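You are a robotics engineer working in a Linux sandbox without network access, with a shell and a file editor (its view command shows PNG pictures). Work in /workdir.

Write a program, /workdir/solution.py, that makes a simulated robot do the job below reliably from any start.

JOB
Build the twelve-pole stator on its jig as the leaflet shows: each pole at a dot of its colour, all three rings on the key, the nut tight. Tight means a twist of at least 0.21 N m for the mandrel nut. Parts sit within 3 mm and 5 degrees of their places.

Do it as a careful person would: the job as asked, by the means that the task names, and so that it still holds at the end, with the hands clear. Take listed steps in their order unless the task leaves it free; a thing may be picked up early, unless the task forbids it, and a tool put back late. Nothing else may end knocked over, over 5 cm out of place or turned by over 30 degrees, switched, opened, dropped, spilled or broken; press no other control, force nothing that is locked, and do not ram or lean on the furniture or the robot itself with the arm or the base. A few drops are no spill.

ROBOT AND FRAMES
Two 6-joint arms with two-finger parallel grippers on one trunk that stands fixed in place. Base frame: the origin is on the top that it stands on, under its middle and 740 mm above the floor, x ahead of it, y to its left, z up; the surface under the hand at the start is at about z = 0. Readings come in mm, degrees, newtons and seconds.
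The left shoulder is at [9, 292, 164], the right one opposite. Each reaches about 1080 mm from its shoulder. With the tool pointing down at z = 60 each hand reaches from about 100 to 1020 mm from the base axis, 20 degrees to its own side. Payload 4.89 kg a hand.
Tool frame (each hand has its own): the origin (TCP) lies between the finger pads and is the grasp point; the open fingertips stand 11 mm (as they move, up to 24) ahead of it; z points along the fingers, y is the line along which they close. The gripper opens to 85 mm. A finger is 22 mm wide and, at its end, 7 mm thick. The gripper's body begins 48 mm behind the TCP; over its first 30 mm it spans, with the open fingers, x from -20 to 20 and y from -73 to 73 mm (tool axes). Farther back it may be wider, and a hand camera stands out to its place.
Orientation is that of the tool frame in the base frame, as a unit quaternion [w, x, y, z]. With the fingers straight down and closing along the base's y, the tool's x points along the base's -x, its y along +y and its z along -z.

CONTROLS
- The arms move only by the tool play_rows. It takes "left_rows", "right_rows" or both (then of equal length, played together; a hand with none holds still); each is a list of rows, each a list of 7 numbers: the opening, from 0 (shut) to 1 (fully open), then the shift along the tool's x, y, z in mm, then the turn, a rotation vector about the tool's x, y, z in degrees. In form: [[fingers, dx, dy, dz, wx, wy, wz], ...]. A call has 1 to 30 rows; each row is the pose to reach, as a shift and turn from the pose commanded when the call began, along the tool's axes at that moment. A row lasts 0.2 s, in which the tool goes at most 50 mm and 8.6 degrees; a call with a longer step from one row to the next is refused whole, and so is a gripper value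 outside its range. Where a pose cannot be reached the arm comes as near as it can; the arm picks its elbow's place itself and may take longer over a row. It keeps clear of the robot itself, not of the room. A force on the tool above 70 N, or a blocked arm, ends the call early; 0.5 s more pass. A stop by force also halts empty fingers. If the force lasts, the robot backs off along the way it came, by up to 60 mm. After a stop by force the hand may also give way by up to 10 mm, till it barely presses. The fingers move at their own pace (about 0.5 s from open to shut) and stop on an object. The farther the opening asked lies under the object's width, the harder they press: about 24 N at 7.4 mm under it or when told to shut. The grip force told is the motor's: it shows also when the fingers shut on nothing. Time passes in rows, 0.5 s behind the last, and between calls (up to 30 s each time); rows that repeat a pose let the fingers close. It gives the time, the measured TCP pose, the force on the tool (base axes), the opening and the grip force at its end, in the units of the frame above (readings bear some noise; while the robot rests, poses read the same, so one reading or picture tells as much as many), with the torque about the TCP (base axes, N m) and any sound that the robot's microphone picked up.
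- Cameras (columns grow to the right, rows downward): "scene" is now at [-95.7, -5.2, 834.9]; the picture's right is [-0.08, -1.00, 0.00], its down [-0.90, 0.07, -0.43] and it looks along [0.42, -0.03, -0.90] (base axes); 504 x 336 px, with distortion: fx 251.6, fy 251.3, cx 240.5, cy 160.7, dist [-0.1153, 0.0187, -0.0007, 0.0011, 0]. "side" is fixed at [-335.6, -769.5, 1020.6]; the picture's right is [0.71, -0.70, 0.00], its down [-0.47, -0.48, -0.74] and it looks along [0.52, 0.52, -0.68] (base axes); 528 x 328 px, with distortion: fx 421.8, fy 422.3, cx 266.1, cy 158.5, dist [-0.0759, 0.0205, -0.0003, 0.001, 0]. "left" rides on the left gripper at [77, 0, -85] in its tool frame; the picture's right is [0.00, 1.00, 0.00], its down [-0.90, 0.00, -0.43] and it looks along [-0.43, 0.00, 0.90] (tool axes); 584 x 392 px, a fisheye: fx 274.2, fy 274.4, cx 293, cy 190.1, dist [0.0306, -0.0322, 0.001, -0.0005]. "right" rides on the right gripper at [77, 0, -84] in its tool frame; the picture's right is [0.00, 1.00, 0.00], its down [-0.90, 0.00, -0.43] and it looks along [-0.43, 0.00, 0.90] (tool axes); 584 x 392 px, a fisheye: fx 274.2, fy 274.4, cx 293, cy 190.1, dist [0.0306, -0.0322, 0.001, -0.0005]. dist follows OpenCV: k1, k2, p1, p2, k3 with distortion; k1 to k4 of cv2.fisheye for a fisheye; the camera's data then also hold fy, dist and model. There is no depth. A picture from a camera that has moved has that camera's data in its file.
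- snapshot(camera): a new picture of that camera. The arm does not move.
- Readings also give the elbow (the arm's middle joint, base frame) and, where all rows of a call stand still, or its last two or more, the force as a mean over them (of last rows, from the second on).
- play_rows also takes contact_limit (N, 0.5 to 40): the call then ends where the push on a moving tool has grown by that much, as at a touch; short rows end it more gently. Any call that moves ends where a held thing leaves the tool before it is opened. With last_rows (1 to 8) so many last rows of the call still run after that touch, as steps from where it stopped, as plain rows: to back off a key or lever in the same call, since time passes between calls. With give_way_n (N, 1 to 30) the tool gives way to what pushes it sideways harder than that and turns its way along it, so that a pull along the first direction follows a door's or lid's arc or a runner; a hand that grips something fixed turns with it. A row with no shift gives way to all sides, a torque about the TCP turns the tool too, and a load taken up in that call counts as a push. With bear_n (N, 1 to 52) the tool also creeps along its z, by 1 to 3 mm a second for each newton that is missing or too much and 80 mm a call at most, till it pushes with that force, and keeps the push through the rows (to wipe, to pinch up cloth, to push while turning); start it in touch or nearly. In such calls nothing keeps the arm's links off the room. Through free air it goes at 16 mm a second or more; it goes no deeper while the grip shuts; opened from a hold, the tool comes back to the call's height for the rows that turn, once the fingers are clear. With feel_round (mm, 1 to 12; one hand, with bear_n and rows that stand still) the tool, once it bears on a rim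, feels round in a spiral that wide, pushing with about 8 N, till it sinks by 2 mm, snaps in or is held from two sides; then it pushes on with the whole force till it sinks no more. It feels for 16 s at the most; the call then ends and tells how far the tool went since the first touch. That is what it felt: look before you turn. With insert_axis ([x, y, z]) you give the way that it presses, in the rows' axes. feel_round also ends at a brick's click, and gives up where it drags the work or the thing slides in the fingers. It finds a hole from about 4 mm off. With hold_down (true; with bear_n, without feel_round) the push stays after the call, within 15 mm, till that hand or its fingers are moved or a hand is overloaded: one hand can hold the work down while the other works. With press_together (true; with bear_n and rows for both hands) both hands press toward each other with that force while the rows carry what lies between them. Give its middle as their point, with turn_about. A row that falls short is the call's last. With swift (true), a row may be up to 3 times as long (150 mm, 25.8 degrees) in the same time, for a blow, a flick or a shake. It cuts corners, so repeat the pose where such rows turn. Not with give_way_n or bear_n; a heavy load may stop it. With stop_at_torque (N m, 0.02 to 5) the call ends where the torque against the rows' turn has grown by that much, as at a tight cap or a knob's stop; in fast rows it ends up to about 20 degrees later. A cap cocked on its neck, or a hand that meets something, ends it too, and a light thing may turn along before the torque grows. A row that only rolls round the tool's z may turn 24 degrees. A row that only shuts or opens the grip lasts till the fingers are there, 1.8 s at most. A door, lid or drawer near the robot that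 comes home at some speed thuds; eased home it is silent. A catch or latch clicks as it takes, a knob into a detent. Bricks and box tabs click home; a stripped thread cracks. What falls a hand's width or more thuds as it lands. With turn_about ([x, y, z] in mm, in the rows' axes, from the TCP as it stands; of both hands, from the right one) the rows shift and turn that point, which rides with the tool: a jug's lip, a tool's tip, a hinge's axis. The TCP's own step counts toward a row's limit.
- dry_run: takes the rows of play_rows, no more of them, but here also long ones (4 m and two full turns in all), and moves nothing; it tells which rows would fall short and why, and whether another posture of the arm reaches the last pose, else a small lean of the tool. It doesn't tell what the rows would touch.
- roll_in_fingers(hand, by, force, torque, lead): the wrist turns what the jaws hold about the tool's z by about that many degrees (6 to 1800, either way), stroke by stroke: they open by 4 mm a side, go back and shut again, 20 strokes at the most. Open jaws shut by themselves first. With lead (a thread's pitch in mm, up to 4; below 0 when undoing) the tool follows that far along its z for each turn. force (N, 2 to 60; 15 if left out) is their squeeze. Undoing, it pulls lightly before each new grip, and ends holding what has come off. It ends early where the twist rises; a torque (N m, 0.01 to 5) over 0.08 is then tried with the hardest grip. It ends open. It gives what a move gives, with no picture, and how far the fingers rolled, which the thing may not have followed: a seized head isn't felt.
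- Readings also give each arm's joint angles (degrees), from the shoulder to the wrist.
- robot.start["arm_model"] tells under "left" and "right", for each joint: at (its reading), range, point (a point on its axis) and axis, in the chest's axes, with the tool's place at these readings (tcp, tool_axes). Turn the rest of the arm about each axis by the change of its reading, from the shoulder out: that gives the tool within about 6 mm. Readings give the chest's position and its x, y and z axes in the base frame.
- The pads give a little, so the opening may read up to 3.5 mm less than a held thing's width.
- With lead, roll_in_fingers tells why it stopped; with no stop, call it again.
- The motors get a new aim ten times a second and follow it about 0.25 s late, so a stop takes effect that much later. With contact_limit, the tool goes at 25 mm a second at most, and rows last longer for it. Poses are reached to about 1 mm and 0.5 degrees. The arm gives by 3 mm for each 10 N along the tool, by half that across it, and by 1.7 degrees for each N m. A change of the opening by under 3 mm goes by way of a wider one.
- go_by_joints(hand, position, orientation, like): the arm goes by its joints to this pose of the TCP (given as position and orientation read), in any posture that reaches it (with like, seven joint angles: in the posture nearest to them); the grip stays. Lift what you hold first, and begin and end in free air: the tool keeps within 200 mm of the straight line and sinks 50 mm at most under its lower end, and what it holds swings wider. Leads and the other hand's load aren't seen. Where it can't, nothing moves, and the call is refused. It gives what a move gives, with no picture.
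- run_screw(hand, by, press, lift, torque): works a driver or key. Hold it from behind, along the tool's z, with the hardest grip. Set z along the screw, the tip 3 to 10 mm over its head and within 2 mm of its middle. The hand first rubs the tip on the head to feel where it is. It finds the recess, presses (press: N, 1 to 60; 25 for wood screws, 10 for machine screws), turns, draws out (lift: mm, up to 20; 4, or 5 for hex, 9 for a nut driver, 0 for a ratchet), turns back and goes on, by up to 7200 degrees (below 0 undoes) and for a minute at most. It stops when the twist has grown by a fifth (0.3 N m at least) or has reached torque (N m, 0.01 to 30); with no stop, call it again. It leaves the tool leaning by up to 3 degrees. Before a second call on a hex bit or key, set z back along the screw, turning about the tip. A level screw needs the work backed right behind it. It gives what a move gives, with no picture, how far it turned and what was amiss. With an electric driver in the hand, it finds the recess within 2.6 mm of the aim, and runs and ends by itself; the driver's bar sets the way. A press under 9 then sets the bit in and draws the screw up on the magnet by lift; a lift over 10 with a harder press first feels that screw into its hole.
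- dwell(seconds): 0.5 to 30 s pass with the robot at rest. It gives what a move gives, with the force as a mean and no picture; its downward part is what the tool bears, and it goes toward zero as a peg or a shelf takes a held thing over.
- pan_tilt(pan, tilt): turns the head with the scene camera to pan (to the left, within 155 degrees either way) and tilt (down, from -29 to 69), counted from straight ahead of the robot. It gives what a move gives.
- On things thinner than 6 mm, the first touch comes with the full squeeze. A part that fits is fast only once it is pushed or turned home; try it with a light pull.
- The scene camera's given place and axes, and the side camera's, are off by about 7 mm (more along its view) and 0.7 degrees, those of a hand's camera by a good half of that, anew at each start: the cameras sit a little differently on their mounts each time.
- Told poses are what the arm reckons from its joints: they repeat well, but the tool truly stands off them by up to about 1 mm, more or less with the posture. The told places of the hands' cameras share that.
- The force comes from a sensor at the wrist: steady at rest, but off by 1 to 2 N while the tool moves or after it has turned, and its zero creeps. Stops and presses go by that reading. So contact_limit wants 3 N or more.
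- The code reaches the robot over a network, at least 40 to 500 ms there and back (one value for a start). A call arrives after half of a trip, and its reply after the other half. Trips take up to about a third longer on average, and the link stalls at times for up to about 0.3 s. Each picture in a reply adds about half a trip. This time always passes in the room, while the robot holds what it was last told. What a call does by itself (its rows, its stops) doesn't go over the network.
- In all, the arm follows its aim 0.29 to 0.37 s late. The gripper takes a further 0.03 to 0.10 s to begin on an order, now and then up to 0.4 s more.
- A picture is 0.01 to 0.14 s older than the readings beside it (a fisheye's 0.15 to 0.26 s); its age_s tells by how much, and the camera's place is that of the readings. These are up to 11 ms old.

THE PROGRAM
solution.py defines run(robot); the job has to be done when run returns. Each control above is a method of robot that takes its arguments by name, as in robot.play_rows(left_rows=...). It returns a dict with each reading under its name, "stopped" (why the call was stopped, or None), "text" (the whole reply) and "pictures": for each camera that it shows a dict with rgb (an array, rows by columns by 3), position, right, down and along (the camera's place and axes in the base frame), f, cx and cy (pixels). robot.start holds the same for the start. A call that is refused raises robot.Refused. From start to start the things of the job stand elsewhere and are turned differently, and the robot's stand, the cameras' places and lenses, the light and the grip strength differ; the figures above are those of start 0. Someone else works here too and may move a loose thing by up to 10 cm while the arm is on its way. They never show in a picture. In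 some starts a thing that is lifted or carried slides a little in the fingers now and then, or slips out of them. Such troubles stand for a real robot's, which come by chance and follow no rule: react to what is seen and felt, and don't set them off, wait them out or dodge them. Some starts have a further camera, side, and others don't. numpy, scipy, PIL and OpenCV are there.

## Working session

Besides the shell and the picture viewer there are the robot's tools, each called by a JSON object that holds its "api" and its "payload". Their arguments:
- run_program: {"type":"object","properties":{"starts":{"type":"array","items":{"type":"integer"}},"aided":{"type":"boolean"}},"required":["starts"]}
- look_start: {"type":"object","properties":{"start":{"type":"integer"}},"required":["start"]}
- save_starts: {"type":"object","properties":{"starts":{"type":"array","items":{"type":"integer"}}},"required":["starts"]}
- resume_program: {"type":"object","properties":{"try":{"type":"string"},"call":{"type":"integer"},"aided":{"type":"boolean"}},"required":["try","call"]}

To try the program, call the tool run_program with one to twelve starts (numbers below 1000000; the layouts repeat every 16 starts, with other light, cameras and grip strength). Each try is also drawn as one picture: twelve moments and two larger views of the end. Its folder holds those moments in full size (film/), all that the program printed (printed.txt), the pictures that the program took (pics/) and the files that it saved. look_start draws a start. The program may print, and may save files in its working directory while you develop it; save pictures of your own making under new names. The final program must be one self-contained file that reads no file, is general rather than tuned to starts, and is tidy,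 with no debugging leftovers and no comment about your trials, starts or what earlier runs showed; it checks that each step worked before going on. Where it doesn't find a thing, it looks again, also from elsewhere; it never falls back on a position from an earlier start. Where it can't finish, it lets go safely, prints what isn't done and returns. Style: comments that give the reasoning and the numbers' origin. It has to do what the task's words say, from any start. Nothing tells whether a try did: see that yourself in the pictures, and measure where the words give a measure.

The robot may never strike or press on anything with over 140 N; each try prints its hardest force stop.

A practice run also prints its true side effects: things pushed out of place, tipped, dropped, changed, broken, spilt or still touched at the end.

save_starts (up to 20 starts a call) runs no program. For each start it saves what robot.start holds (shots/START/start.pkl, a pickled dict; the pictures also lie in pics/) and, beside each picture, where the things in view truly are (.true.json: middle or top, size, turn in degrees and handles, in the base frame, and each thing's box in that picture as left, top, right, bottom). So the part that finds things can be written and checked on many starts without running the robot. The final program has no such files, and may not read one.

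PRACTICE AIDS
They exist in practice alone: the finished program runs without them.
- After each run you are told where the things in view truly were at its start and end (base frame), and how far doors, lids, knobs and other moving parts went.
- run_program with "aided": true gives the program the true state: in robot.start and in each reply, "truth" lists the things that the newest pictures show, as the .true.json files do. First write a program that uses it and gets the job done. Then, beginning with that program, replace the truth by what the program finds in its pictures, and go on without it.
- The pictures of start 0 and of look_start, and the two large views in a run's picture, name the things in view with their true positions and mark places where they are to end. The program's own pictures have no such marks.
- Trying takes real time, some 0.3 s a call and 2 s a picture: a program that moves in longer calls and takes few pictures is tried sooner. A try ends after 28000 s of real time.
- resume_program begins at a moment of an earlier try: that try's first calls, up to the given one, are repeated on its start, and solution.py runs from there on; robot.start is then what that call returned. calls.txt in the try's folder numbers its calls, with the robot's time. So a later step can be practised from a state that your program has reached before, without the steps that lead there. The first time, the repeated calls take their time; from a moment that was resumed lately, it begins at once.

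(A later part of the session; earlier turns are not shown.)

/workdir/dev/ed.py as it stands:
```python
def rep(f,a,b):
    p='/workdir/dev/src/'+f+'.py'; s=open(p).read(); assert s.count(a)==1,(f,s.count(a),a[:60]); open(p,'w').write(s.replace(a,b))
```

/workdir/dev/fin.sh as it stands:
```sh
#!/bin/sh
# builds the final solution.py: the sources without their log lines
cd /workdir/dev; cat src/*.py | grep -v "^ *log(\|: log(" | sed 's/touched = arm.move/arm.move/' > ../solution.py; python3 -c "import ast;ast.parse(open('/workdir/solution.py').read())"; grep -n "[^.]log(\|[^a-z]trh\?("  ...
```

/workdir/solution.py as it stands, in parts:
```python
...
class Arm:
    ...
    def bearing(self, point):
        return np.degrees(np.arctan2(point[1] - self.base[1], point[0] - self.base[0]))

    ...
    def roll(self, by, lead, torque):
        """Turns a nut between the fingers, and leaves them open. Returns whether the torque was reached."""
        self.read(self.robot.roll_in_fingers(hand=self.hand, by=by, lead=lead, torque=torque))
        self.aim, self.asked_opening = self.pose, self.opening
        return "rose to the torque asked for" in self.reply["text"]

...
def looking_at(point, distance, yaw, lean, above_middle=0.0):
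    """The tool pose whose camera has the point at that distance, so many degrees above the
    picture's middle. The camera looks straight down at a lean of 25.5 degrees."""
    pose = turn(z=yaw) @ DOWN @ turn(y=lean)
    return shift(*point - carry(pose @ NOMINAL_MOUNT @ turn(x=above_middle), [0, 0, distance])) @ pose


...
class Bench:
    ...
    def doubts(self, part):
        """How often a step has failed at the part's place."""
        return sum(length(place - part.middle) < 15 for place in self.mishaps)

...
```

```bash
cd /workdir && cat dev/src/i_bench.py
```

```text
# ---------------------------------------------------------------- the loose parts

TOUCH = 6.0       # N; well above the force sensor's error
CREEP = 1.5       # mm a row: the arm's lag then adds some 8 N to a touch


class Bench:
    """Knows where the loose parts are, picks them up and sets them down."""

    def __init__(self, cell):
        self.cell, self.parts, self.built, self.views = cell, [], [], []
        self.held = None        # arm, part and grip
        self.lost_at = None     # where the part in work was last, if it isn't known where it is now
        self.dropped = set()    # names of parts that may lie anyhow
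        self.mishaps = []       # places where a step failed
        self.failed_grips = []  # tool poses at which a grip failed
        self.taken_spots = []   # places that looked free, but where something has been put since

    def blocks(self, but=None):
        """The jig and the parts as obstacles."""
        jig = self.cell.jig
        return (drum(PLATE_RADIUS, 0, PLATE_TOP, jig) + drum(22.6, 0, 18, jig) + drum(12, 0, KEY_TOP, jig)
                + drum(5, 0, STUD_TOP, jig)
                + [box for part in self.parts + self.built if part is not but for box in part.blocks()])

    def may_hold_a_part(self, point):
        """Whether a point lies on the open bench. The next job's kit begins 440 mm to the right of the jig."""
        taken = self.cell.fixtures + self.cell.feet(70) + drum(PLATE_RADIUS - 3, 0, 30, self.cell.jig)
        return clearance(np.array([[*point[:2], 15, 0]]), taken) > 3 and point[1] > self.cell.jig[1, 3] - 470

    def room_round(self, points):
        obstacles = self.cell.fixtures + self.cell.feet(120) + self.blocks()  # 120: with the berth that the robot keeps
        return gaps(at_height(points, 0), obstacles).min(0)

    def is_over_jig(self, point):
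        return length((point - self.cell.jig[:3, 3])[:2]) < PLATE_RADIUS + 5

    def doubts(self, part):
        """How often a step has failed at the part's place."""
        return sum(length(place - part.middle) < 15 for place in self.mishaps)

    def missing(self, name):
        """How many parts of a name aren't known for sure. Below zero, one was taken for what it isn't."""
        known = [part for part in self.parts if part.certain and not self.doubts(part)] + self.built
        return len(STEPS[name]) - sum(part.name == name for part in known)

    def may_have_rolled(self, name):
        return name in self.dropped and name not in POLE_COLOURS and self.missing(name) > 0

    def lose(self, part):
        """Strikes a part off the list; it will be looked for anew."""
        self.parts = [other for other in self.parts if other is not part]
        self.lost_at = part.middle
        self.mishaps.append(part.middle)

    # Looking

    def overview(self, arm, point, turned_by=0):
        """A view of some 400 mm of the bench round a point."""
        arm.asked_opening = FULL_OPENING
        outward = arm.bearing(point) + turned_by
        return self.cell.view_from(arm, [looking_at(point * [1, 1, 0], distance, outward + yaw, lean, 12)
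                                         for distance in (330, 400) for lean in (10, 0, -10) for yaw in (0, 40, -40)])

    def survey(self, arm, turned_by=0):
        """Each arm looks at the far bench on its own side, and at the near bench round the other arm."""
        side = np.sign(arm.base[1])
        for x, y in ((430, 60), (420, 320), (250, 200), (90, -120), (150, -330)):
            view = self.overview(arm, np.array([x, y * side, 0.0]), turned_by)
            self.views += [view] if view else []

    def note(self, found):
        """Adds parts to the list. No two stand closer than 20 mm, so any that near are replaced."""
        self.parts = found + [old for old in self.parts if all(length(old.middle - new.middle) > 20 for new in found)]

    def take_stock(self, views, low=(-100, -520), high=(660, 540)):
        """Notes the parts in a rectangle; by default that is the whole bench up to the next job's kit."""
        self.note(find_parts(views, low, high, self.may_hold_a_part))

    def arms_for(self, point):
        """The arm that reaches a point more easily comes first; neither reaches near its own foot."""
        return sorted(self.cell.arms, key=lambda arm: abs(length((point - arm.base)[:2]) - 500))

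    def comb(self, name, views, centre, reach, top):
        """Looks for one part in any attitude and on top of anything, up to a height."""
        others = [part for part in self.parts if part.shape is POLE or part.certain and self.missing(part.name) >= 0]
        solids = [box for part in others + self.built for box in part.blocks()]
        solids += drum(PLATE_RADIUS, 0, PLATE_TOP, self.cell.jig) + self.cell.fixtures
        solids = [box for box in solids + [bench_block(0)]
                  if clearance(at_height(centre[None], 0), [box]) < 1.5 * reach]
        middles = layers(centre, reach, 1.6, np.arange(6, top, 4))
        for row in middles:
            row[gaps(at_height(row, 0), solids).min(0) < 3] = middles[-1, -1]
        for view in views:  # its built twins would draw the search to themselves
            view.screens = [*view.screens, *(box for part in self.built if part.name == name for box in part.blocks())]
        fits = [part for part in fit_anyhow(name, middles, views, 10)
                if part.convincing and clearance(at_height(part.middle[None], 0), solids) > 1]
        # A ring that seems to stand on its edge is more likely a tray's rim.
        return [part for part in fits if part.certain or name == "nut" or not 45 < tilt(part.pose) < 135]

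    def note_best(self, fits):
        self.note(sorted(fits, key=lambda part: self.doubts(part) / 4 - part.merit)[:1])

    def search_round(self, name, point):
        """Looks for a lost part as far round a point as it may have been moved or have rolled."""
        arm, jig = self.arms_for(point)[0], self.cell.jig[:3, 3]
        views = list(filter(None, (self.overview(arm, point, angle) for angle in (35, -35))))
        if views:
            self.take_stock(views, point[:2] - 140, point[:2] + 140)
        if self.missing(name) > 0 and length((point - jig)[:2]) < PLATE_RADIUS + 100:
            poses = (looking_at(jig + [0, 0, 30], 240, arm.bearing(jig) + yaw, -2, 10) for yaw in (-90, 0, 90))
            round_jig = list(filter(None, (self.cell.view_from(arm, [pose]) for pose in poses)))
            if round_jig:
                self.note_best(self.comb(name, round_jig, jig, PLATE_RADIUS + 12, STUD_TOP + 16))
        if views and self.may_have_rolled(name):
            self.note_best(self.comb(name, views, point * [1, 1, 0], 140, 32))

    def search_everywhere(self, name, turned_by):
        self.views = []
        for arm in self.cell.arms:
            self.survey(arm, turned_by)
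        self.take_stock(self.views)
        if self.may_have_rolled(name):
            tiles = [(best_views(self.views, centre, 3), centre)
                     for centre in level_grid((-20, -440), (720, 540), 160, 0).reshape(-1, 3)]
            fits = [part for views, centre in tiles if len(views) > 1
                    for part in self.comb(name, views, centre, 85, 32)]
            self.note_best(part for part in fits if part.merit > 0.45 and self.may_hold_a_part(part.middle))

    def find(self, name):
        """A part of that name; the whole bench is searched again if none is known."""
        if self.lost_at is not None:
            self.search_round(name, self.lost_at)
            self.lost_at = None
        for turned_by in (45, -45, None):
            for part in self.parts:  # a pole of doubtful colour may be the missing one; it will show once it stands
                if part.washed_out and name in POLE_COLOURS and self.missing(name) > 0:
                    part.name = name
            parts = [part for part in self.parts if part.name == name and (part.certain or turned_by != 45)]
            if parts:  # one that lies on the jig is in the way of the others
                return max(parts, key=lambda part: part.merit - self.doubts(part) + 3 * self.is_over_jig(part.middle))
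            if turned_by is not None:
                self.search_everywhere(name, turned_by)
        raise Impasse(f"the {name} part is nowhere in sight")

    def close_view(self, arm, part, views):
        """A close view from another side than those so far. The part is kept out of the hand's shadow."""
        arm.asked_opening, point = FULL_OPENING, part.middle
        screens = self.cell.obstacles(arm) + self.blocks(but=part)

        def is_useful(pose):
            eye = carry(pose, NOMINAL_MOUNT[:3, 3])
            sight = np.column_stack([np.linspace(point, eye, 12), np.linspace(22, 0, 12)])[3:]
            return (clearance(sight, screens) > 0  # and at least 20 degrees from each earlier line of sight
                    and all(unit(eye - point) @ unit(view.camera[:3, 3] - point) < 0.94 for view in views))

        poses = (looking_at(point, distance, arm.bearing(point) + yaw, lean, 10)
                 for distances, leans in (((160, 210, 280), (-6, -20)), ((160, 210, 280), (10, 25)),
                                          ((350,), (10, -6, -20)))
                 for distance in distances for lean in leans for yaw in (45, -45, 0, 90, -90, 135, -135))
        return self.cell.view_from(arm, filter(is_useful, poses))

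    def inspect(self, arm, part):
        """Locates a part closely with one hand's camera. Returns the views."""
        views = []
        for _ in range(4):
            view = self.close_view(arm, part, views)
            if view is None:
                break
            views.append(view)
            if len(views) < 2:
                continue
            found = locate(part.name, part.middle, 12, views, part.shape is POLE or part.name in self.dropped)
            if not found.convincing or not all(found.shows_in(view) for view in views):
                self.lose(part)
                raise Setback("it is not where it was")
            found = found.refitted(views)
            if part.name in (*POLE_COLOURS, "nut") or tilt(found.pose) > 45 or find_keyway(found, views):
                part.pose = found.pose
                return views
        raise Unreachable("it can't be seen well enough")

    # Handling

    def plans(self, part, arms, seats, clutter=None):
        """Arms and grips with which a part can be picked up, and then built in or else set down."""
        def failures(grip):
            """How often it has failed here to close along the same line; the very same grip counts double."""
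            steps = [inverse(part.pose @ grip.pose) @ tool for tool in self.failed_grips]
            return sum(1 + (length(step[:3, 3]) < 5 and tilt(step) < 10)
                       for step in steps if abs(step[1, 1]) > 0.9 and length(step[:3, 3]) < 35)

        others = self.blocks(but=part)
        for grip in sorted(grips(part, self.cell.fixtures + others, clutter), key=failures):
            tool = part.pose @ grip.pose
            for arm in arms if slant(tool) < 20 or has_free_way(tool, grip.opening, others) else ():
                if self.cell.reach(arm, way_in(tool), grip.opening):
                    goals = [arm.jig @ seat @ grip.pose for seat in seats]
                    if not grip.fit_to_build or any(self.cell.reach(arm, [shift(z=75) @ goal, goal], grip.width)
                                                    for goal in goals):
                        yield arm, grip

    def pick_up(self, part, seats):
        """Looks closely at a part and takes it with the best grip that either arm can get to."""
        first = next(self.plans(part, self.arms_for(part.middle), seats), None)
        arm = first[0] if first else self.arms_for(part.middle)[0]
        seen_by = []
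        for arm in (arm, self.cell.other(arm)):
            try:
                views = self.inspect(arm, part)
            except Unreachable:
                continue
            seen_by.append(arm)
            if self.doubts(part) % 4 == 3 and tilt(part.pose) > 45:  # it lies against something that has no model
                break
            for _, grip in itertools.islice(self.plans(part, [arm], seats, Clutter(part, views)), 200):
                way, arm.asked_opening = way_in(part.pose @ grip.pose), grip.opening
                try:
                    self.cell.go(arm, way[0], [*way[1:], shift(z=7) @ way[-1], shift(z=4) @ way[0]])
                except Unreachable:
                    continue
                return self.grasp(arm, part, grip, views)
        self.lose(part)
        if part.certain:
            self.draw_out(part, seen_by)
        raise Setback("there is no good grip on it")

    def draw_out(self, part, arms):
        """Presses lightly on a part that is too close to something for a grip, and slides it into the open."""
        steps = at_height(circle(30.0), 0)
        steps = steps[part.middle[0] + steps[:, 0] > min(20, part.middle[0])]  # not toward the bench's near edge
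        step = shift(*steps[self.room_round(part.middle + steps + [0, 0, 25]).argmax()])
        top = np.append(part.middle[:2] + step[:2, 3] / 4, carry(part.pose, part.shape.corners)[:, 2].max())
        for tool, arm in itertools.product(touches(top, self.cell.fixtures + self.blocks()), arms):
            arm.asked_opening = SHUT
            hover, above, below = way_in(tool)[0], shift(z=6) @ tool, shift(z=-10) @ tool
            try:
                self.cell.go(arm, hover, [above, below, step @ tool, step @ hover])
            except Unreachable:
                continue
            self.dropped.add(part.name)
            if not arm.move(above, pace=4, contact_limit=TOUCH) and arm.move(below, pace=CREEP, contact_limit=TOUCH):
                arm.move(shift(z=-3.5) @ arm.aim)  # the arm's give makes that a push of some 8 N
                arm.move(step @ arm.aim, pace=3, contact_limit=20)
            arm.move(arm.aim @ shift(z=-HOVER), pace=10)
            return

    def grasp(self, arm, part, grip, views):
        """From the hover: a last look, since someone may have moved the part, then down, shut and up."""
        view = arm.look(self.cell.obstacles(arm))
        found = part.refitted(views + [view])
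        self.lose(part)  # the step counts as failed until the part is felt between the fingers
        if not found.shows_in(view) or length(found.middle - part.middle) > 2.5:
            raise Setback("it has moved")
        part.pose = found.pose
        tool = part.pose @ grip.pose
        self.failed_grips.append(tool)
        if (arm.move(tool @ shift(z=-HOVER / 2), pace=5, contact_limit=TOUCH)
                or arm.move(tool, pace=2.5, rest=2, contact_limit=TOUCH)):
            log('  met', difference(arm.pose, tool)[:3], grip.width, round(slant(tool)))
            arm.move(tool @ shift(z=-HOVER), pace=10)
            raise Setback("a finger met something")
        arm.set_opening(0)
        if abs(arm.opening - grip.width) > (3.0 if grip.fit_to_build else 5.0):
            arm.set_opening(grip.opening)
            arm.move(tool @ shift(z=-HOVER), pace=10)
            raise Setback("the fingers missed it")
        # The pads centre and square the part between them; along them it stays where it was.
        missed = difference(tool, arm.pose)
        grip.pose, grip.width = grip.pose @ shift(missed[0], 0, missed[2]), arm.opening
        self.held, self.lost_at = (arm, part, grip), None
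        del self.mishaps[-1], self.failed_grips[-1]
        self.lift_gently()
        arm.move(shift(z=4) @ tool @ shift(z=4 - HOVER), pace=15)

    def lift_gently(self):
        """Lifts what is held a little, but lets go if it doesn't come along."""
        arm = self.held[0]
        arm.move(shift(z=7) @ arm.aim, pace=4)  # on something fixed, the arm gives by that much at 23 N
        log('  lift', arm.force)
        if arm.force[2] < -12:  # the heaviest part weighs 3.5 N
            self.give_up_grip()
            arm.move(arm.aim @ shift(z=-HOVER), pace=10)
            raise Setback("it doesn't come loose")

    def has_slipped(self):
        arm, _, grip = self.held
        return abs(arm.opening - grip.width) > 4.0

    def feel_held(self):
        if self.has_slipped():
            raise Setback("it has slipped from the fingers")

    def see_held(self, view):
        """Makes sure that the part has not slid or turned between the pads. One view tells too
        little of where it has gone to build it in like that, but enough to set it down."""
        self.feel_held()
        _, part, grip = self.held
        expected = view.tool @ inverse(grip.pose)
        fits = [Part(part.name, view.tool @ shift(x, 0, z) @ inverse(grip.pose), [view], (4, 0.3, 4, 0.5, 2, 0.5),
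                     stages=(1.5, 1.0), axes=grip.pose) for x, z in ((0, 0), (0, 4), (0, 9), (5, 4), (-4, 2))]
        found = max(fits, key=lambda fitted: fitted.score * fitted.edges)
        middle = carry(expected, part.shape.middle)
        slide = length(np.cross(found.middle - middle, unit(middle - view.camera[:3, 3])))
        log('  held', round(slide,1), (view.tool[:3,:3].T@(found.middle-middle)).round(1), round(apart(found.pose, expected)[1],1), np.array([found.score, found.edges]), trh(self, view))
        if slide > 1.5 or apart(found.pose, expected)[1] > 4 or found.edges < 0.35:
            grip.pose = inverse(found.pose) @ view.tool
            raise Setback("it has slid in the fingers")

    def free_spots(self, near):
        """Plain places on the bench with room all round; near and roomy ones first, those of mishaps last."""
        spots = level_grid((140, -380), (480, 380), 20, 0).reshape(-1, 3)
        rooms = self.room_round(spots + [0, 0, 10]).clip(max=110)
        costs = np.linalg.norm(spots - near, axis=1) - 4 * rooms
        costs += 300 * sum(np.linalg.norm((spots - place)[:, :2], axis=1) < 55 for place in self.mishaps)
        for point in spots[rooms > 55][np.argsort(costs[rooms > 55])]:
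            area = point + level_grid((-36, -36), (36, 36), 1.5, 0)
            for view in best_views(self.views, point, 1):
                shade = cv2.GaussianBlur(np.log(view.sample(area)[0].mean(-1).clip(0) + 15), (0, 0), 1)
                if view.shows(area).all() and np.abs(shade - cv2.GaussianBlur(shade, (0, 0), 2)).max() < 0.04:
                    yield point

    def release(self, spare):
        arm, part, grip = self.held
        part.pose = arm.pose @ inverse(grip.pose)
        self.held, self.lost_at = None, part.middle
        arm.set_opening(grip.width + spare)

    def give_up_grip(self):
        self.dropped.add(self.held[1].name)
        self.release(4.0)

    def ways_down(self):
        """For each free spot, the tool's poses above it, on it and away from it. The roomy ones come first."""
        arm, part, grip = self.held
        obstacles = self.blocks() + [bench_block(-10)]
        first_yaw = 120 if tilt(grip.resting) > 20 else 0  # one that can't be righted yet is turned, for other grips
        for room, point in ((room, point) for room in (8, 2) for point in self.free_spots(arm.pose[:3, 3])):
            for yaw in range(first_yaw, first_yaw + 360, 30):
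                attitude = turn(z=heading(arm.pose) - heading(grip.resting @ grip.pose) + yaw) @ grip.resting
                pose = shift(*point[:2], resting_height(part.shape, attitude)) @ attitude @ shift(*-part.shape.middle)
                tool = pose @ grip.pose
                way = [shift(z=60) @ tool, tool, shift(z=5) @ tool @ shift(z=-HOVER)]
                reach = self.cell.reach(arm, way, grip.opening)
                if (reach and reach[0] >= room and has_free_way(tool, grip.opening, obstacles)
                        and all(length(point - taken) > 60 for taken in self.taken_spots)):
                    yield point, way

    def set_down(self):
        """Stands the held part on a free spot, as upright as the grip allows."""
        arm, part, _ = self.held
        for point, (above, tool, away) in itertools.islice(self.ways_down(), 150):
            try:
                self.cell.go(arm, above, [tool, away])
            except Unreachable:
                continue
            self.feel_held()
            if arm.move(shift(z=20) @ tool, pace=5, contact_limit=TOUCH):
                self.taken_spots.append(point)
                arm.move(above)
                continue
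            arm.move(shift(z=-3) @ tool, pace=CREEP, contact_limit=3)
            self.release(11)
            self.note([part])
            self.lost_at = None
            arm.move(shift(z=5) @ arm.aim @ shift(z=-HOVER), pace=12)
            return
        raise Impasse("there is no place to set a part down")

    def free_hand(self):
        """Sets down what a hand holds, or notes where it was lost."""
        if not self.held:
            return
        arm, part, grip = self.held
        arm.set_opening(0)
        if self.has_slipped() or tilt(grip.resting) > 20:
            self.dropped.add(part.name)
        if arm.opening < 1.0:
            self.held, self.lost_at = None, arm.pose[:3, 3]
            return
        grip.width = arm.opening
        if self.is_over_jig(arm.pose[:3, 3]):  # the fingers may have shut on the jig
            self.lift_gently()
        self.set_down()
```

```bash
cd /workdir/dev && python3 - <<'E'
from ed import rep
rep('i_bench','''        poses = (looking_at(point, distance, arm.bearing(point) + yaw, lean, 10)
                 for distances, leans in (((160, 210, 280), (-6, -20)), ((160, 210, 280), (10, 25)),
                                          ((350,), (10, -6, -20)))
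                 for distance in distances for lean in leans for yaw in (45, -45, 0, 90, -90, 135, -135))
''','''        # After a failure here it looks from other sides, and after two also from farther off.
        yaws = np.roll((45, -45, 0, 90, -90, 135, -135), -2 * self.doubts(part))
        near = np.roll((160, 210, 280), -(self.doubts(part) // 2 % 2))
        poses = (looking_at(point, distance, arm.bearing(point) + yaw, lean, 10)
                 for distances, leans in ((near, (-6, -20)), (near, (10, 25)), ((350,), (10, -6, -20)))
                 for distance in distances for lean in leans for yaw in yaws)
''')
E
cd /workdir && sh dev/fin.sh; diff solution.py dev/final_033.py; grep -n "def view_from" -A25 solution.py; grep -n "def looking_at" -A14 solution.py
```

```text
1739,1741d1738
<         # After a failure here it looks from other sides, and after two also from farther off.
<         yaws = np.roll((45, -45, 0, 90, -90, 135, -135), -2 * self.doubts(part))
<         near = np.roll((160, 210, 280), -(self.doubts(part) // 2 % 2))
1743,1744c1740,1742
<                  for distances, leans in ((near, (-6, -20)), (near, (10, 25)), ((350,), (10, -6, -20)))
<                  for distance in distances for lean in leans for yaw in yaws)
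---
>                  for distances, leans in (((160, 210, 280), (-6, -20)), ((160, 210, 280), (10, 25)),
>                                           ((350,), (10, -6, -20)))
>                  for distance in distances for lean in leans for yaw in (45, -45, 0, 90, -90, 135, -135))
1403:    def view_from(self, arm, poses):
1404-        """A picture from the first of the poses that the arm gets to with room to spare."""
1405-        for pose in poses:
1406-            if self.jig is not None and clearance(hand_balls(pose, arm.asked_opening), drum(30, 0, 95, self.jig)) < 10:
1407-                continue  # too near the finished stack's top
1408-            way = self.reach(arm, [pose], arm.asked_opening)
1409-            if way and way[0] >= 15:
1410-                try:
1411-                    self.go(arm, pose)
1412-                    return arm.look(self.obstacles(arm))
1413-                except Unreachable:
1414-                    continue
1415-        return None
1416-
1417-    def calibrate(self, arm):
1418-        """Finds the jig and this hand's camera mount. Returns the views taken."""
1419-        arm.asked_opening = FULL_OPENING
1420-        for y in (0, 150, -150, 0):
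1421-            overview = self.view_from(arm, [looking_at(np.array([300, y, 0]), 380, 0, 15)])
1422-            jig = overview and find_jig(overview)
1423-            if jig is None:
1424-                continue
1425-            if self.jig is None:
1426-                self.fixtures += walls(jig)
1427-            self.jig = jig
1428-            # Views from all round tell the mount's shift from the jig's; different leans tell its height.
1301:def looking_at(point, distance, yaw, lean, above_middle=0.0):
1302-    """The tool pose whose camera has the point at that distance, so many degrees above the
1303-    picture's middle. The camera looks straight down at a lean of 25.5 degrees."""
1304-    pose = turn(z=yaw) @ DOWN @ turn(y=lean)
1305-    return shift(*point - carry(pose @ NOMINAL_MOUNT @ turn(x=above_middle), [0, 0, distance])) @ pose
1306-
1307-
1308-# ---------------------------------------------------------------- the two arms together
1309-
1310-# An idle arm stands upright, with its hand 690 mm up and so above the other arm. Only
1311-# its shoulder is then in the way, and that is swung to one of these angles.
1312-PARKING_SWINGS = (10.0, 35.0, 60.0, 75.0, -12.0)
1313-
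1314-
1315-def parked(swing):
```

{"api": "run_program", "payload": {"starts": [137]}}

```text
start 137: the program ran to its end; ended at 2426 s after 1454 calls; force stops 1, the hardest at 70 N; side effects: none; picture: runs/038_start137/film.png
truly, at the start (base frame, mm): slotted hub middle [393.0, 3.0, 10.0], turned 144.0 degrees; red pole middle [289.0, -253.0, 25.0], turned -65.0 degrees; yellow pole middle [371.0, 338.0, 21.0], turned 65.0 degrees; blue pole middle [310.0, 178.0, 25.0], turned 67.0 degrees; red pole middle [180.0, -167.0, 22.0], turned -56.0 degrees; yellow pole middle [417.0, 127.0, 25.0], turned -165.0 degrees; blue pole middle [68.0, -285.0, 21.0], turned 131.0 degrees; red pole middle [351.0, 110.0, 25.0], turned -165.0 degrees; yellow pole middle [401.0, 187.0, 25.0], turned -165.0 degrees; blue pole middle [271.0, -324.0, 25.0], turned -130.0 degrees; red pole middle [124.0, 318.0, 21.0], turned -96.0 degrees; yellow pole middle [122.0, -255.0, 21.0], turned 11.0 degrees; blue pole middle [307.0, -203.0, 25.0], turned 180.0 degrees; locking flange middle [160.0, 220.0, 9.0], turned 7.0 degrees; star ring middle [450.0, -108.0, 5.0], turned -147.0 degrees; terminal ring middle [477.0, -249.0, 9.0], turned 108.0 degrees
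truly, at the end (base frame, mm): slotted hub middle [275.0, -30.0, 28.0], turned 90.0 degrees; red pole middle [313.0, -20.0, 31.0], turned 15.0 degrees; yellow pole middle [302.0, -58.0, 31.0], turned -45.0 degrees; blue pole middle [285.0, 7.0, 31.0], turned 75.0 degrees; red pole middle [285.0, -68.0, 31.0], turned -76.0 degrees; yellow pole middle [247.0, -58.0, 31.0], turned -135.0 degrees; blue pole middle [265.0, -68.0, 31.0], turned -104.0 degrees; red pole middle [237.0, -40.0, 31.0], turned -164.0 degrees; yellow pole middle [248.0, -2.0, 31.0], turned 135.0 degrees; blue pole middle [313.0, -41.0, 31.0], turned -15.0 degrees; red pole middle [265.0, 7.0, 31.0], turned 103.0 degrees; yellow pole middle [303.0, -3.0, 31.0], turned 45.0 degrees; blue pole middle [238.0, -20.0, 31.0], turned 165.0 degrees; locking flange middle [275.0, -30.0, 47.0], turned 90.0 degrees; star ring middle [275.0, -30.0, 59.0], turned 90.0 degrees; terminal ring middle [275.0, -30.0, 73.0], turned 93.0 degrees
hub: stopped in row 1 (left hand): the held thing left the tool
red: it has slid in the fingers
checking the poles: stopped in row 4 (left hand): the force on the tool passed its limit at 70 N (the readings are from after the stop)
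yellow: it has slid in the fingers
yellow: it has slid in the fingers
flange: it is not where it was
flange: it is not where it was
flange: stopped in row 3 (right hand): the held thing left the tool
The stator is built and its nut is tight.
```

```bash
cd /workdir && ls runs/038_start137 | head; grep -n "70 N\|passed its limit" runs/038_start137/calls.txt | head; head -5 runs/038_start137/calls.txt | cut -c1-300; cat dev/src/j_job.py
```

```text
calls.txt
film
film.png
pics
printed.txt
solution.py
1 2.6 s dry_run
2 6.5 s play_rows
3 6.8 s dry_run
4 8.8 s play_rows
5 9.1 s snapshot
# ---------------------------------------------------------------- building the stator

ATTEMPTS = 24     # for one part; taking it anew counts as one
NUT_PITCH = 1.25  # the stud is M8


class Job:
    """Takes the leaflet's steps in their order."""

    def __init__(self, robot):
        self.robot = robot
        self.cell = Cell(robot)
        self.bench = Bench(self.cell)
        self.to_do = {name: list(seats) for name, seats in STEPS.items()}
        self.poles = {}  # those built in, with their seats

    def build(self):
        for arm in self.cell.arms:
            self.bench.views += self.cell.calibrate(arm)
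            self.bench.survey(arm)
        self.bench.take_stock(self.bench.views)
        for _ in range(30):  # 17 parts, and some to build in again
            name = next((name for name, seats in self.to_do.items() if seats), None)
            if name is None:
                return
            arm = self.install(name, self.to_do[name])
            try:
                if name in POLE_COLOURS and self.bench.dropped:
                    self.count_poles(arm)
                if self.poles and name != "nut":  # the nut leaves no room for the knuckles
                    self.true_up(arm)
            except (Setback, self.robot.Refused) as setback:
                print(f"checking the poles: {setback}")

    def install(self, name, seats):
        """Builds one part in, and strikes its seat off the list. Returns the arm that did it."""
        for attempt in range(ATTEMPTS):
            try:
                self.bench.free_hand()
                if attempt % 5 == 4 and self.poles and name != "nut":  # one that was knocked askew may be in the way
                    self.true_up(self.cell.arms[0])
                part = self.bench.find(name)
                arm, number = self.bench.arms_for(part.middle)[0], self.seat_of(part, seats)
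                if number is None:
                    self.bench.pick_up(part, seats)
                    arm, _, grip = self.bench.held
                    if not grip.fit_to_build:
                        continue
                    number = self.put_in(seats)
                else:
                    self.finish_in_place(arm, part, arm.jig @ seats[number])
                part.pose = arm.jig @ seats[number]
                self.bench.lose(part)  # until it is felt and seen in its seat
                self.press(arm, part)
                self.check_by_sight(arm, part)
            except (Setback, self.robot.Refused) as setback:
                print(f"{name}: {setback}")
                continue
            self.bench.built.append(part)
            self.bench.lost_at = None
            seat = seats.pop(number)
            if part.shape is POLE:
                self.poles[part] = seat
            return arm
        raise Impasse(f"the {name} part could not be built in")

    def seat_of(self, part, seats):
        """The number of the seat that a part has dropped into, if any."""
        for number, seat in enumerate(seats):
            if part.shape is POLE:
                foot = shift(-13, 0, 8)  # of the dovetail, which is 20 mm long
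                offset = difference(self.cell.jig @ seat @ foot, part.pose @ foot)
                is_in = abs(offset[2]) < 19 and length(offset[3:]) < 20
            else:
                offset = difference(self.cell.jig @ seat, part.pose)
                is_in = abs(offset[2]) < (7 if part.name == "nut" else 3) and tilt(part.pose) < 12
            if is_in and length(offset[:2]) < 5 and self.bench.doubts(part) < 3:
                return number
        return None

    def finish_in_place(self, arm, part, seat):
        """A part that is nearly in isn't taken out again: a wedged pole would take the hub along."""
        outward, _, height, _, lean, _ = difference(seat, part.pose)
        if part.shape is POLE:
            self.square(arm, seat, shift(outward, 0, max(height, 0)) @ turn(y=lean))
        elif part.name == "nut":
            arm.asked_opening = 42.0
            on_head = self.go_above(arm, seat @ shift(z=height + 12 + fingertip(30)) @ DOWN, 25)
            try:
                if arm.move(on_head, pace=2.5, contact_limit=TOUCH):
                    raise Setback("a finger met something")
                self.tighten(arm)
            finally:
                arm.move(shift(z=25) @ on_head, pace=10)

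    def put_in(self, seats):
        """Brings the held part into one of its seats and lets go. Returns the seat's number."""
        arm, part, _ = self.bench.held
        number, seat = self.bring_over(seats)
        height = arm.aim[2, 3]
        try:
            if part.shape is POLE:
                self.slide_in_pole(seat)
            elif part.name == "nut":
                self.screw_on_nut(seat)
            else:
                self.slide_on_ring(seat)
        finally:
            if self.bench.held and self.bench.has_slipped():  # the fingers may have shut on the mandrel
                self.bench.give_up_grip()
            arm.move(shift(z=height - arm.aim[2, 3]) @ arm.aim, pace=10)
        return number

    def bring_over(self, seats):
        """Carries the held part over one of its seats. Returns which, and its pose as seen from there."""
        arm, part, grip = self.bench.held
        height = 14 + (POLES_TOP if part.shape is POLE else STUD_TOP)  # clear of them even if the part has slid
        goals = [arm.jig @ seat @ grip.pose for seat in seats]
        for number in np.argsort([apart(arm.pose, goal)[1] for goal in goals]):
            try:
                self.cell.go(arm, shift(z=height - seats[number][2, 3]) @ goals[number], [goals[number]])
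            except Unreachable:
                continue
            view = arm.look()
            self.bench.see_held(view)
            return number, jig_seen_in(view, arm.jig) @ seats[number]
        raise Setback("its seat is out of reach")

    def lower(self, pose, pace=CREEP, push=TOUCH):
        """Moves the held part to a pose, or till it meets that push. Returns how far above the pose it ends."""
        arm, _, grip = self.bench.held
        touched = arm.move(pose @ grip.pose, pace=pace, rest=2, contact_limit=push)
        self.bench.feel_held()
        log('  lower', touched, pose[2,3].round(1), difference(pose, arm.pose @ inverse(grip.pose)), arm.force, arm.opening)
        return (arm.pose @ inverse(grip.pose))[2, 3] - pose[2, 3]

    def neighbours(self, seat):
        return [part for part in self.bench.built if part.shape is POLE and 10 < apart(part.pose, seat)[0] < 30]

    def slide_in_pole(self, seat):
        arm, _, grip = self.bench.held
        # The pole is let go a little above the plate, where the knuckles still clear the stud. The inner
        # pad is wider than the gap between two neighbours, so beside one it has to stay above its top.
        pads = carry(grip.pose, finger_points(grip.width))[:, 2].min()
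        release = max(2.5, POLE.height - pads + 1.5 if self.neighbours(seat) else 0)
        # Held outward, the pole's inner flange passes the hub's edge. The dovetail enters 20 mm
        # above the seat, where the slot's mouth catches it from about a millimetre to the side.
        for outward, aside in ((0.7, 0), (0.7, 1.2), (0.7, -1.2), (1.7, 0), (-0.3, 0), (1.2, 2.4), (1.2, -2.4)):
            if (self.lower(seat @ shift(outward, aside, 32), pace=4) < 2
                    and self.lower(seat @ shift(outward, aside, 14)) < 2
                    and self.lower(seat @ shift(outward / 2, aside / 2, release)) < 4):
                self.bench.release(4.0)
                return
            arm.move(shift(z=14) @ arm.aim, pace=5)
        raise Setback("it doesn't go into its slot")

    def slide_on_ring(self, seat):
        arm, part, _ = self.bench.held
        over_key = KEY_TOP - seat[2, 3]
        # The mandrel's chamfer and the key's pointed end guide a ring that is pushed a little.
        for angle, push in ((0, 9), (0, 16), (4, 16), (-4, 16), (9, 12), (-9, 12), (15, 12), (-15, 12)):
            goal = seat @ turn(z=angle)
            if (self.lower(goal @ shift(z=over_key + 4), pace=4) < 2
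                    and self.lower(goal @ shift(z=over_key - 6), push=push) < 2
                    and self.lower(goal @ shift(z=min(5, over_key - 6)), pace=3, push=push) < 2
                    and self.lower(goal @ shift(z=-2), push=push) < 5):
                self.bench.release(4.0 if part.name == "flange" else 9.0)  # the flange's boss lies between the poles
                return
            arm.move(shift(z=over_key + 4) @ goal @ self.bench.held[2].pose, pace=5)
        raise Setback("it doesn't go down over the key")

    def screw_on_nut(self, seat):
        arm, _, _ = self.bench.held
        self.lower(seat @ shift(z=14), pace=3)
        if not 2 < self.lower(seat, pace=1) < 12:  # the stud stands 9 mm above the terminal ring
            raise Setback("it didn't meet the stud")
        self.bench.held, self.bench.lost_at = None, seat[:3, 3]  # rolling ends with open fingers
        self.tighten(arm)

    @staticmethod
    def tighten(arm):
        for _ in range(5):  # it takes some six turns
            if arm.roll(900, NUT_PITCH, torque=0.27):  # the job asks for 0.21 N m
                arm.roll(20, NUT_PITCH, torque=0.35)   # for a margin; the pads hold little more
                return
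        raise Setback("it doesn't get tight")

    def go_above(self, arm, tool, height):
        """Brings the fingers over a pose, whichever way round is nearer. Returns the pose chosen."""
        for pose in sorted((tool, tool @ turn(z=180)), key=lambda pose: apart(arm.pose, pose)[1]):
            try:
                self.cell.go(arm, shift(z=height) @ pose, [pose])
                return pose
            except Unreachable:
                continue
        raise Unreachable("the seat is out of reach")

    def press(self, arm, part):
        """Pushes a part home with both fingertips, and checks that it then stands as high as it should."""
        # The tips land on a pole's two flanges, or beside the mandrel, clear of the key and the terminal posts.
        arm.asked_opening = 12.0 if part.name in (*POLE_COLOURS, "nut") else 27.0
        across = turn(z=90) if part.shape is POLE else np.eye(4)
        give = 0.5  # of the fingers, under this push
        on_top = part.pose @ across @ shift(z=part.shape.height + fingertip(arm.asked_opening) - give) @ DOWN
        on_top = self.go_above(arm, on_top, 18)
        arm.move(shift(z=-3) @ on_top, pace=2, rest=2, contact_limit=12)
        proud = arm.pose[2, 3] - on_top[2, 3]
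        log('  press', round(proud, 1), arm.force)
        arm.move(shift(z=18) @ on_top, pace=10)
        if abs(proud) > 2.0:  # the job allows 3 mm, and the arm may be off by 1
            raise Setback(f"it stands {proud:.1f} mm off its height")

    def views_from_above(self, arm):
        """Views straight down on the mandrel, each with the hand's shadow on another side."""
        arm.asked_opening, top = FULL_OPENING, carry(arm.jig, [0, 0, POLES_TOP])
        now = heading(arm.pose) + 180
        views = filter(None, (self.cell.view_from(arm, [looking_at(top, 165, now + yaw, 15.5, 10)])
                              for yaw in (0, 80, -80, 160)))
        first = next(views, None)
        if first is None:
            raise Unreachable("there is no view from above")
        return itertools.chain([first], views)

    def check_by_sight(self, arm, part):
        for view in self.views_from_above(arm):
            if shows_in_seat(part, view):
                return
        raise Setback("it doesn't show in its seat")

    def count_poles(self, arm):
        """A mishap can push a pole out of its slot. Any that has gone is put back on the list."""
        gone = list(self.poles)
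        for view in self.views_from_above(arm):
            gone = [part for part in gone if not shows_in_seat(part, view)]
            if not gone:
                return
        for part in gone:
            print(f"{part.name}: it has left its seat")
            self.to_do[part.name].append(self.poles.pop(part))
            self.bench.built.remove(part)
            self.bench.lost_at = part.middle

    def true_up(self, arm):
        """A dovetail's play lets a pole twist by 6 degrees, more than the job allows. This squares any that has."""
        for _ in range(8):
            views = []
            for allowed, view in zip((2.2, 2.7), self.views_from_above(arm)):  # a view tells a twist to about a degree
                views.append(view)
                twists = {part: twist_of(part.name, arm.jig @ seat, views) for part, seat in self.poles.items()}
                log('  twists', view.n, list(twists.values()), [tr(arm.jig @ seat).split('yaw')[-1] for seat in self.poles.values()] if max(map(abs, twists.values())) > allowed else '')
                worst = max(twists, key=lambda part: abs(twists[part]))
                if abs(twists[worst]) < allowed:
                    return
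            self.square(arm, arm.jig @ self.poles[worst], twisted(twists[worst]))

    def square(self, arm, seat, error):
        """Takes a pole that is off its seat by the top of its outer flange, and sets it straight."""
        arm.asked_opening = 12.0
        pinch = shift(9.6, 0, 37.5 + fingertip(2)) @ turn(z=90) @ DOWN  # a millimetre above the bobbin's bridge
        tool = self.go_above(arm, seat @ error @ pinch, 12)
        goal = seat @ inverse(seat @ error) @ tool
        arm.move(tool, pace=CREEP, rest=2, contact_limit=TOUCH)
        if arm.pose[2, 3] < tool[2, 3] + 2:
            arm.set_opening(0)
            log('  pinch', arm.opening, arm.force, tr(seat))
            arm.move(shift(z=tool[2, 3] - goal[2, 3]) @ goal, pace=1, rest=2)
            if error[2, 3] > 1:
                arm.move(goal, pace=CREEP, contact_limit=15)
            log('  turned', arm.opening, arm.force, tr(seat))
            arm.set_opening(12.0)
        arm.move(shift(z=tool[2, 3] + 12 - arm.aim[2, 3]) @ arm.aim, pace=6)

    def withdraw(self):
        """Leaves nothing in the hands, and the hands clear of the work."""
        for attempt in range(3):
            try:
                if attempt and self.bench.held:  # with no better place, it is set down on whatever is under it
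                    arm = self.bench.held[0]
                    arm.move(shift(z=-arm.aim[2, 3]) @ arm.aim, pace=3, contact_limit=3)
                    self.bench.release(11)
                self.bench.free_hand()
                for arm in sorted(self.cell.arms, key=lambda arm: arm.pose[2, 3]):
                    self.cell.park(arm, PARKING_SWINGS[0])
                return
            except (Setback, Impasse, self.robot.Refused) as setback:
                print(f"withdrawing: {setback}")


def run(robot):
    job = Job(robot)
    try:
        job.build()
    except (Setback, Impasse, robot.Refused) as reason:
        print(f"Stopped: {reason}.")
    job.withdraw()
    left = [f"{len(seats)} x {name}" + " pole" * (name in POLE_COLOURS) for name, seats in job.to_do.items() if seats]
    print("Not built in: " + ", ".join(left) if left else "The stator is built and its nut is tight.")
```

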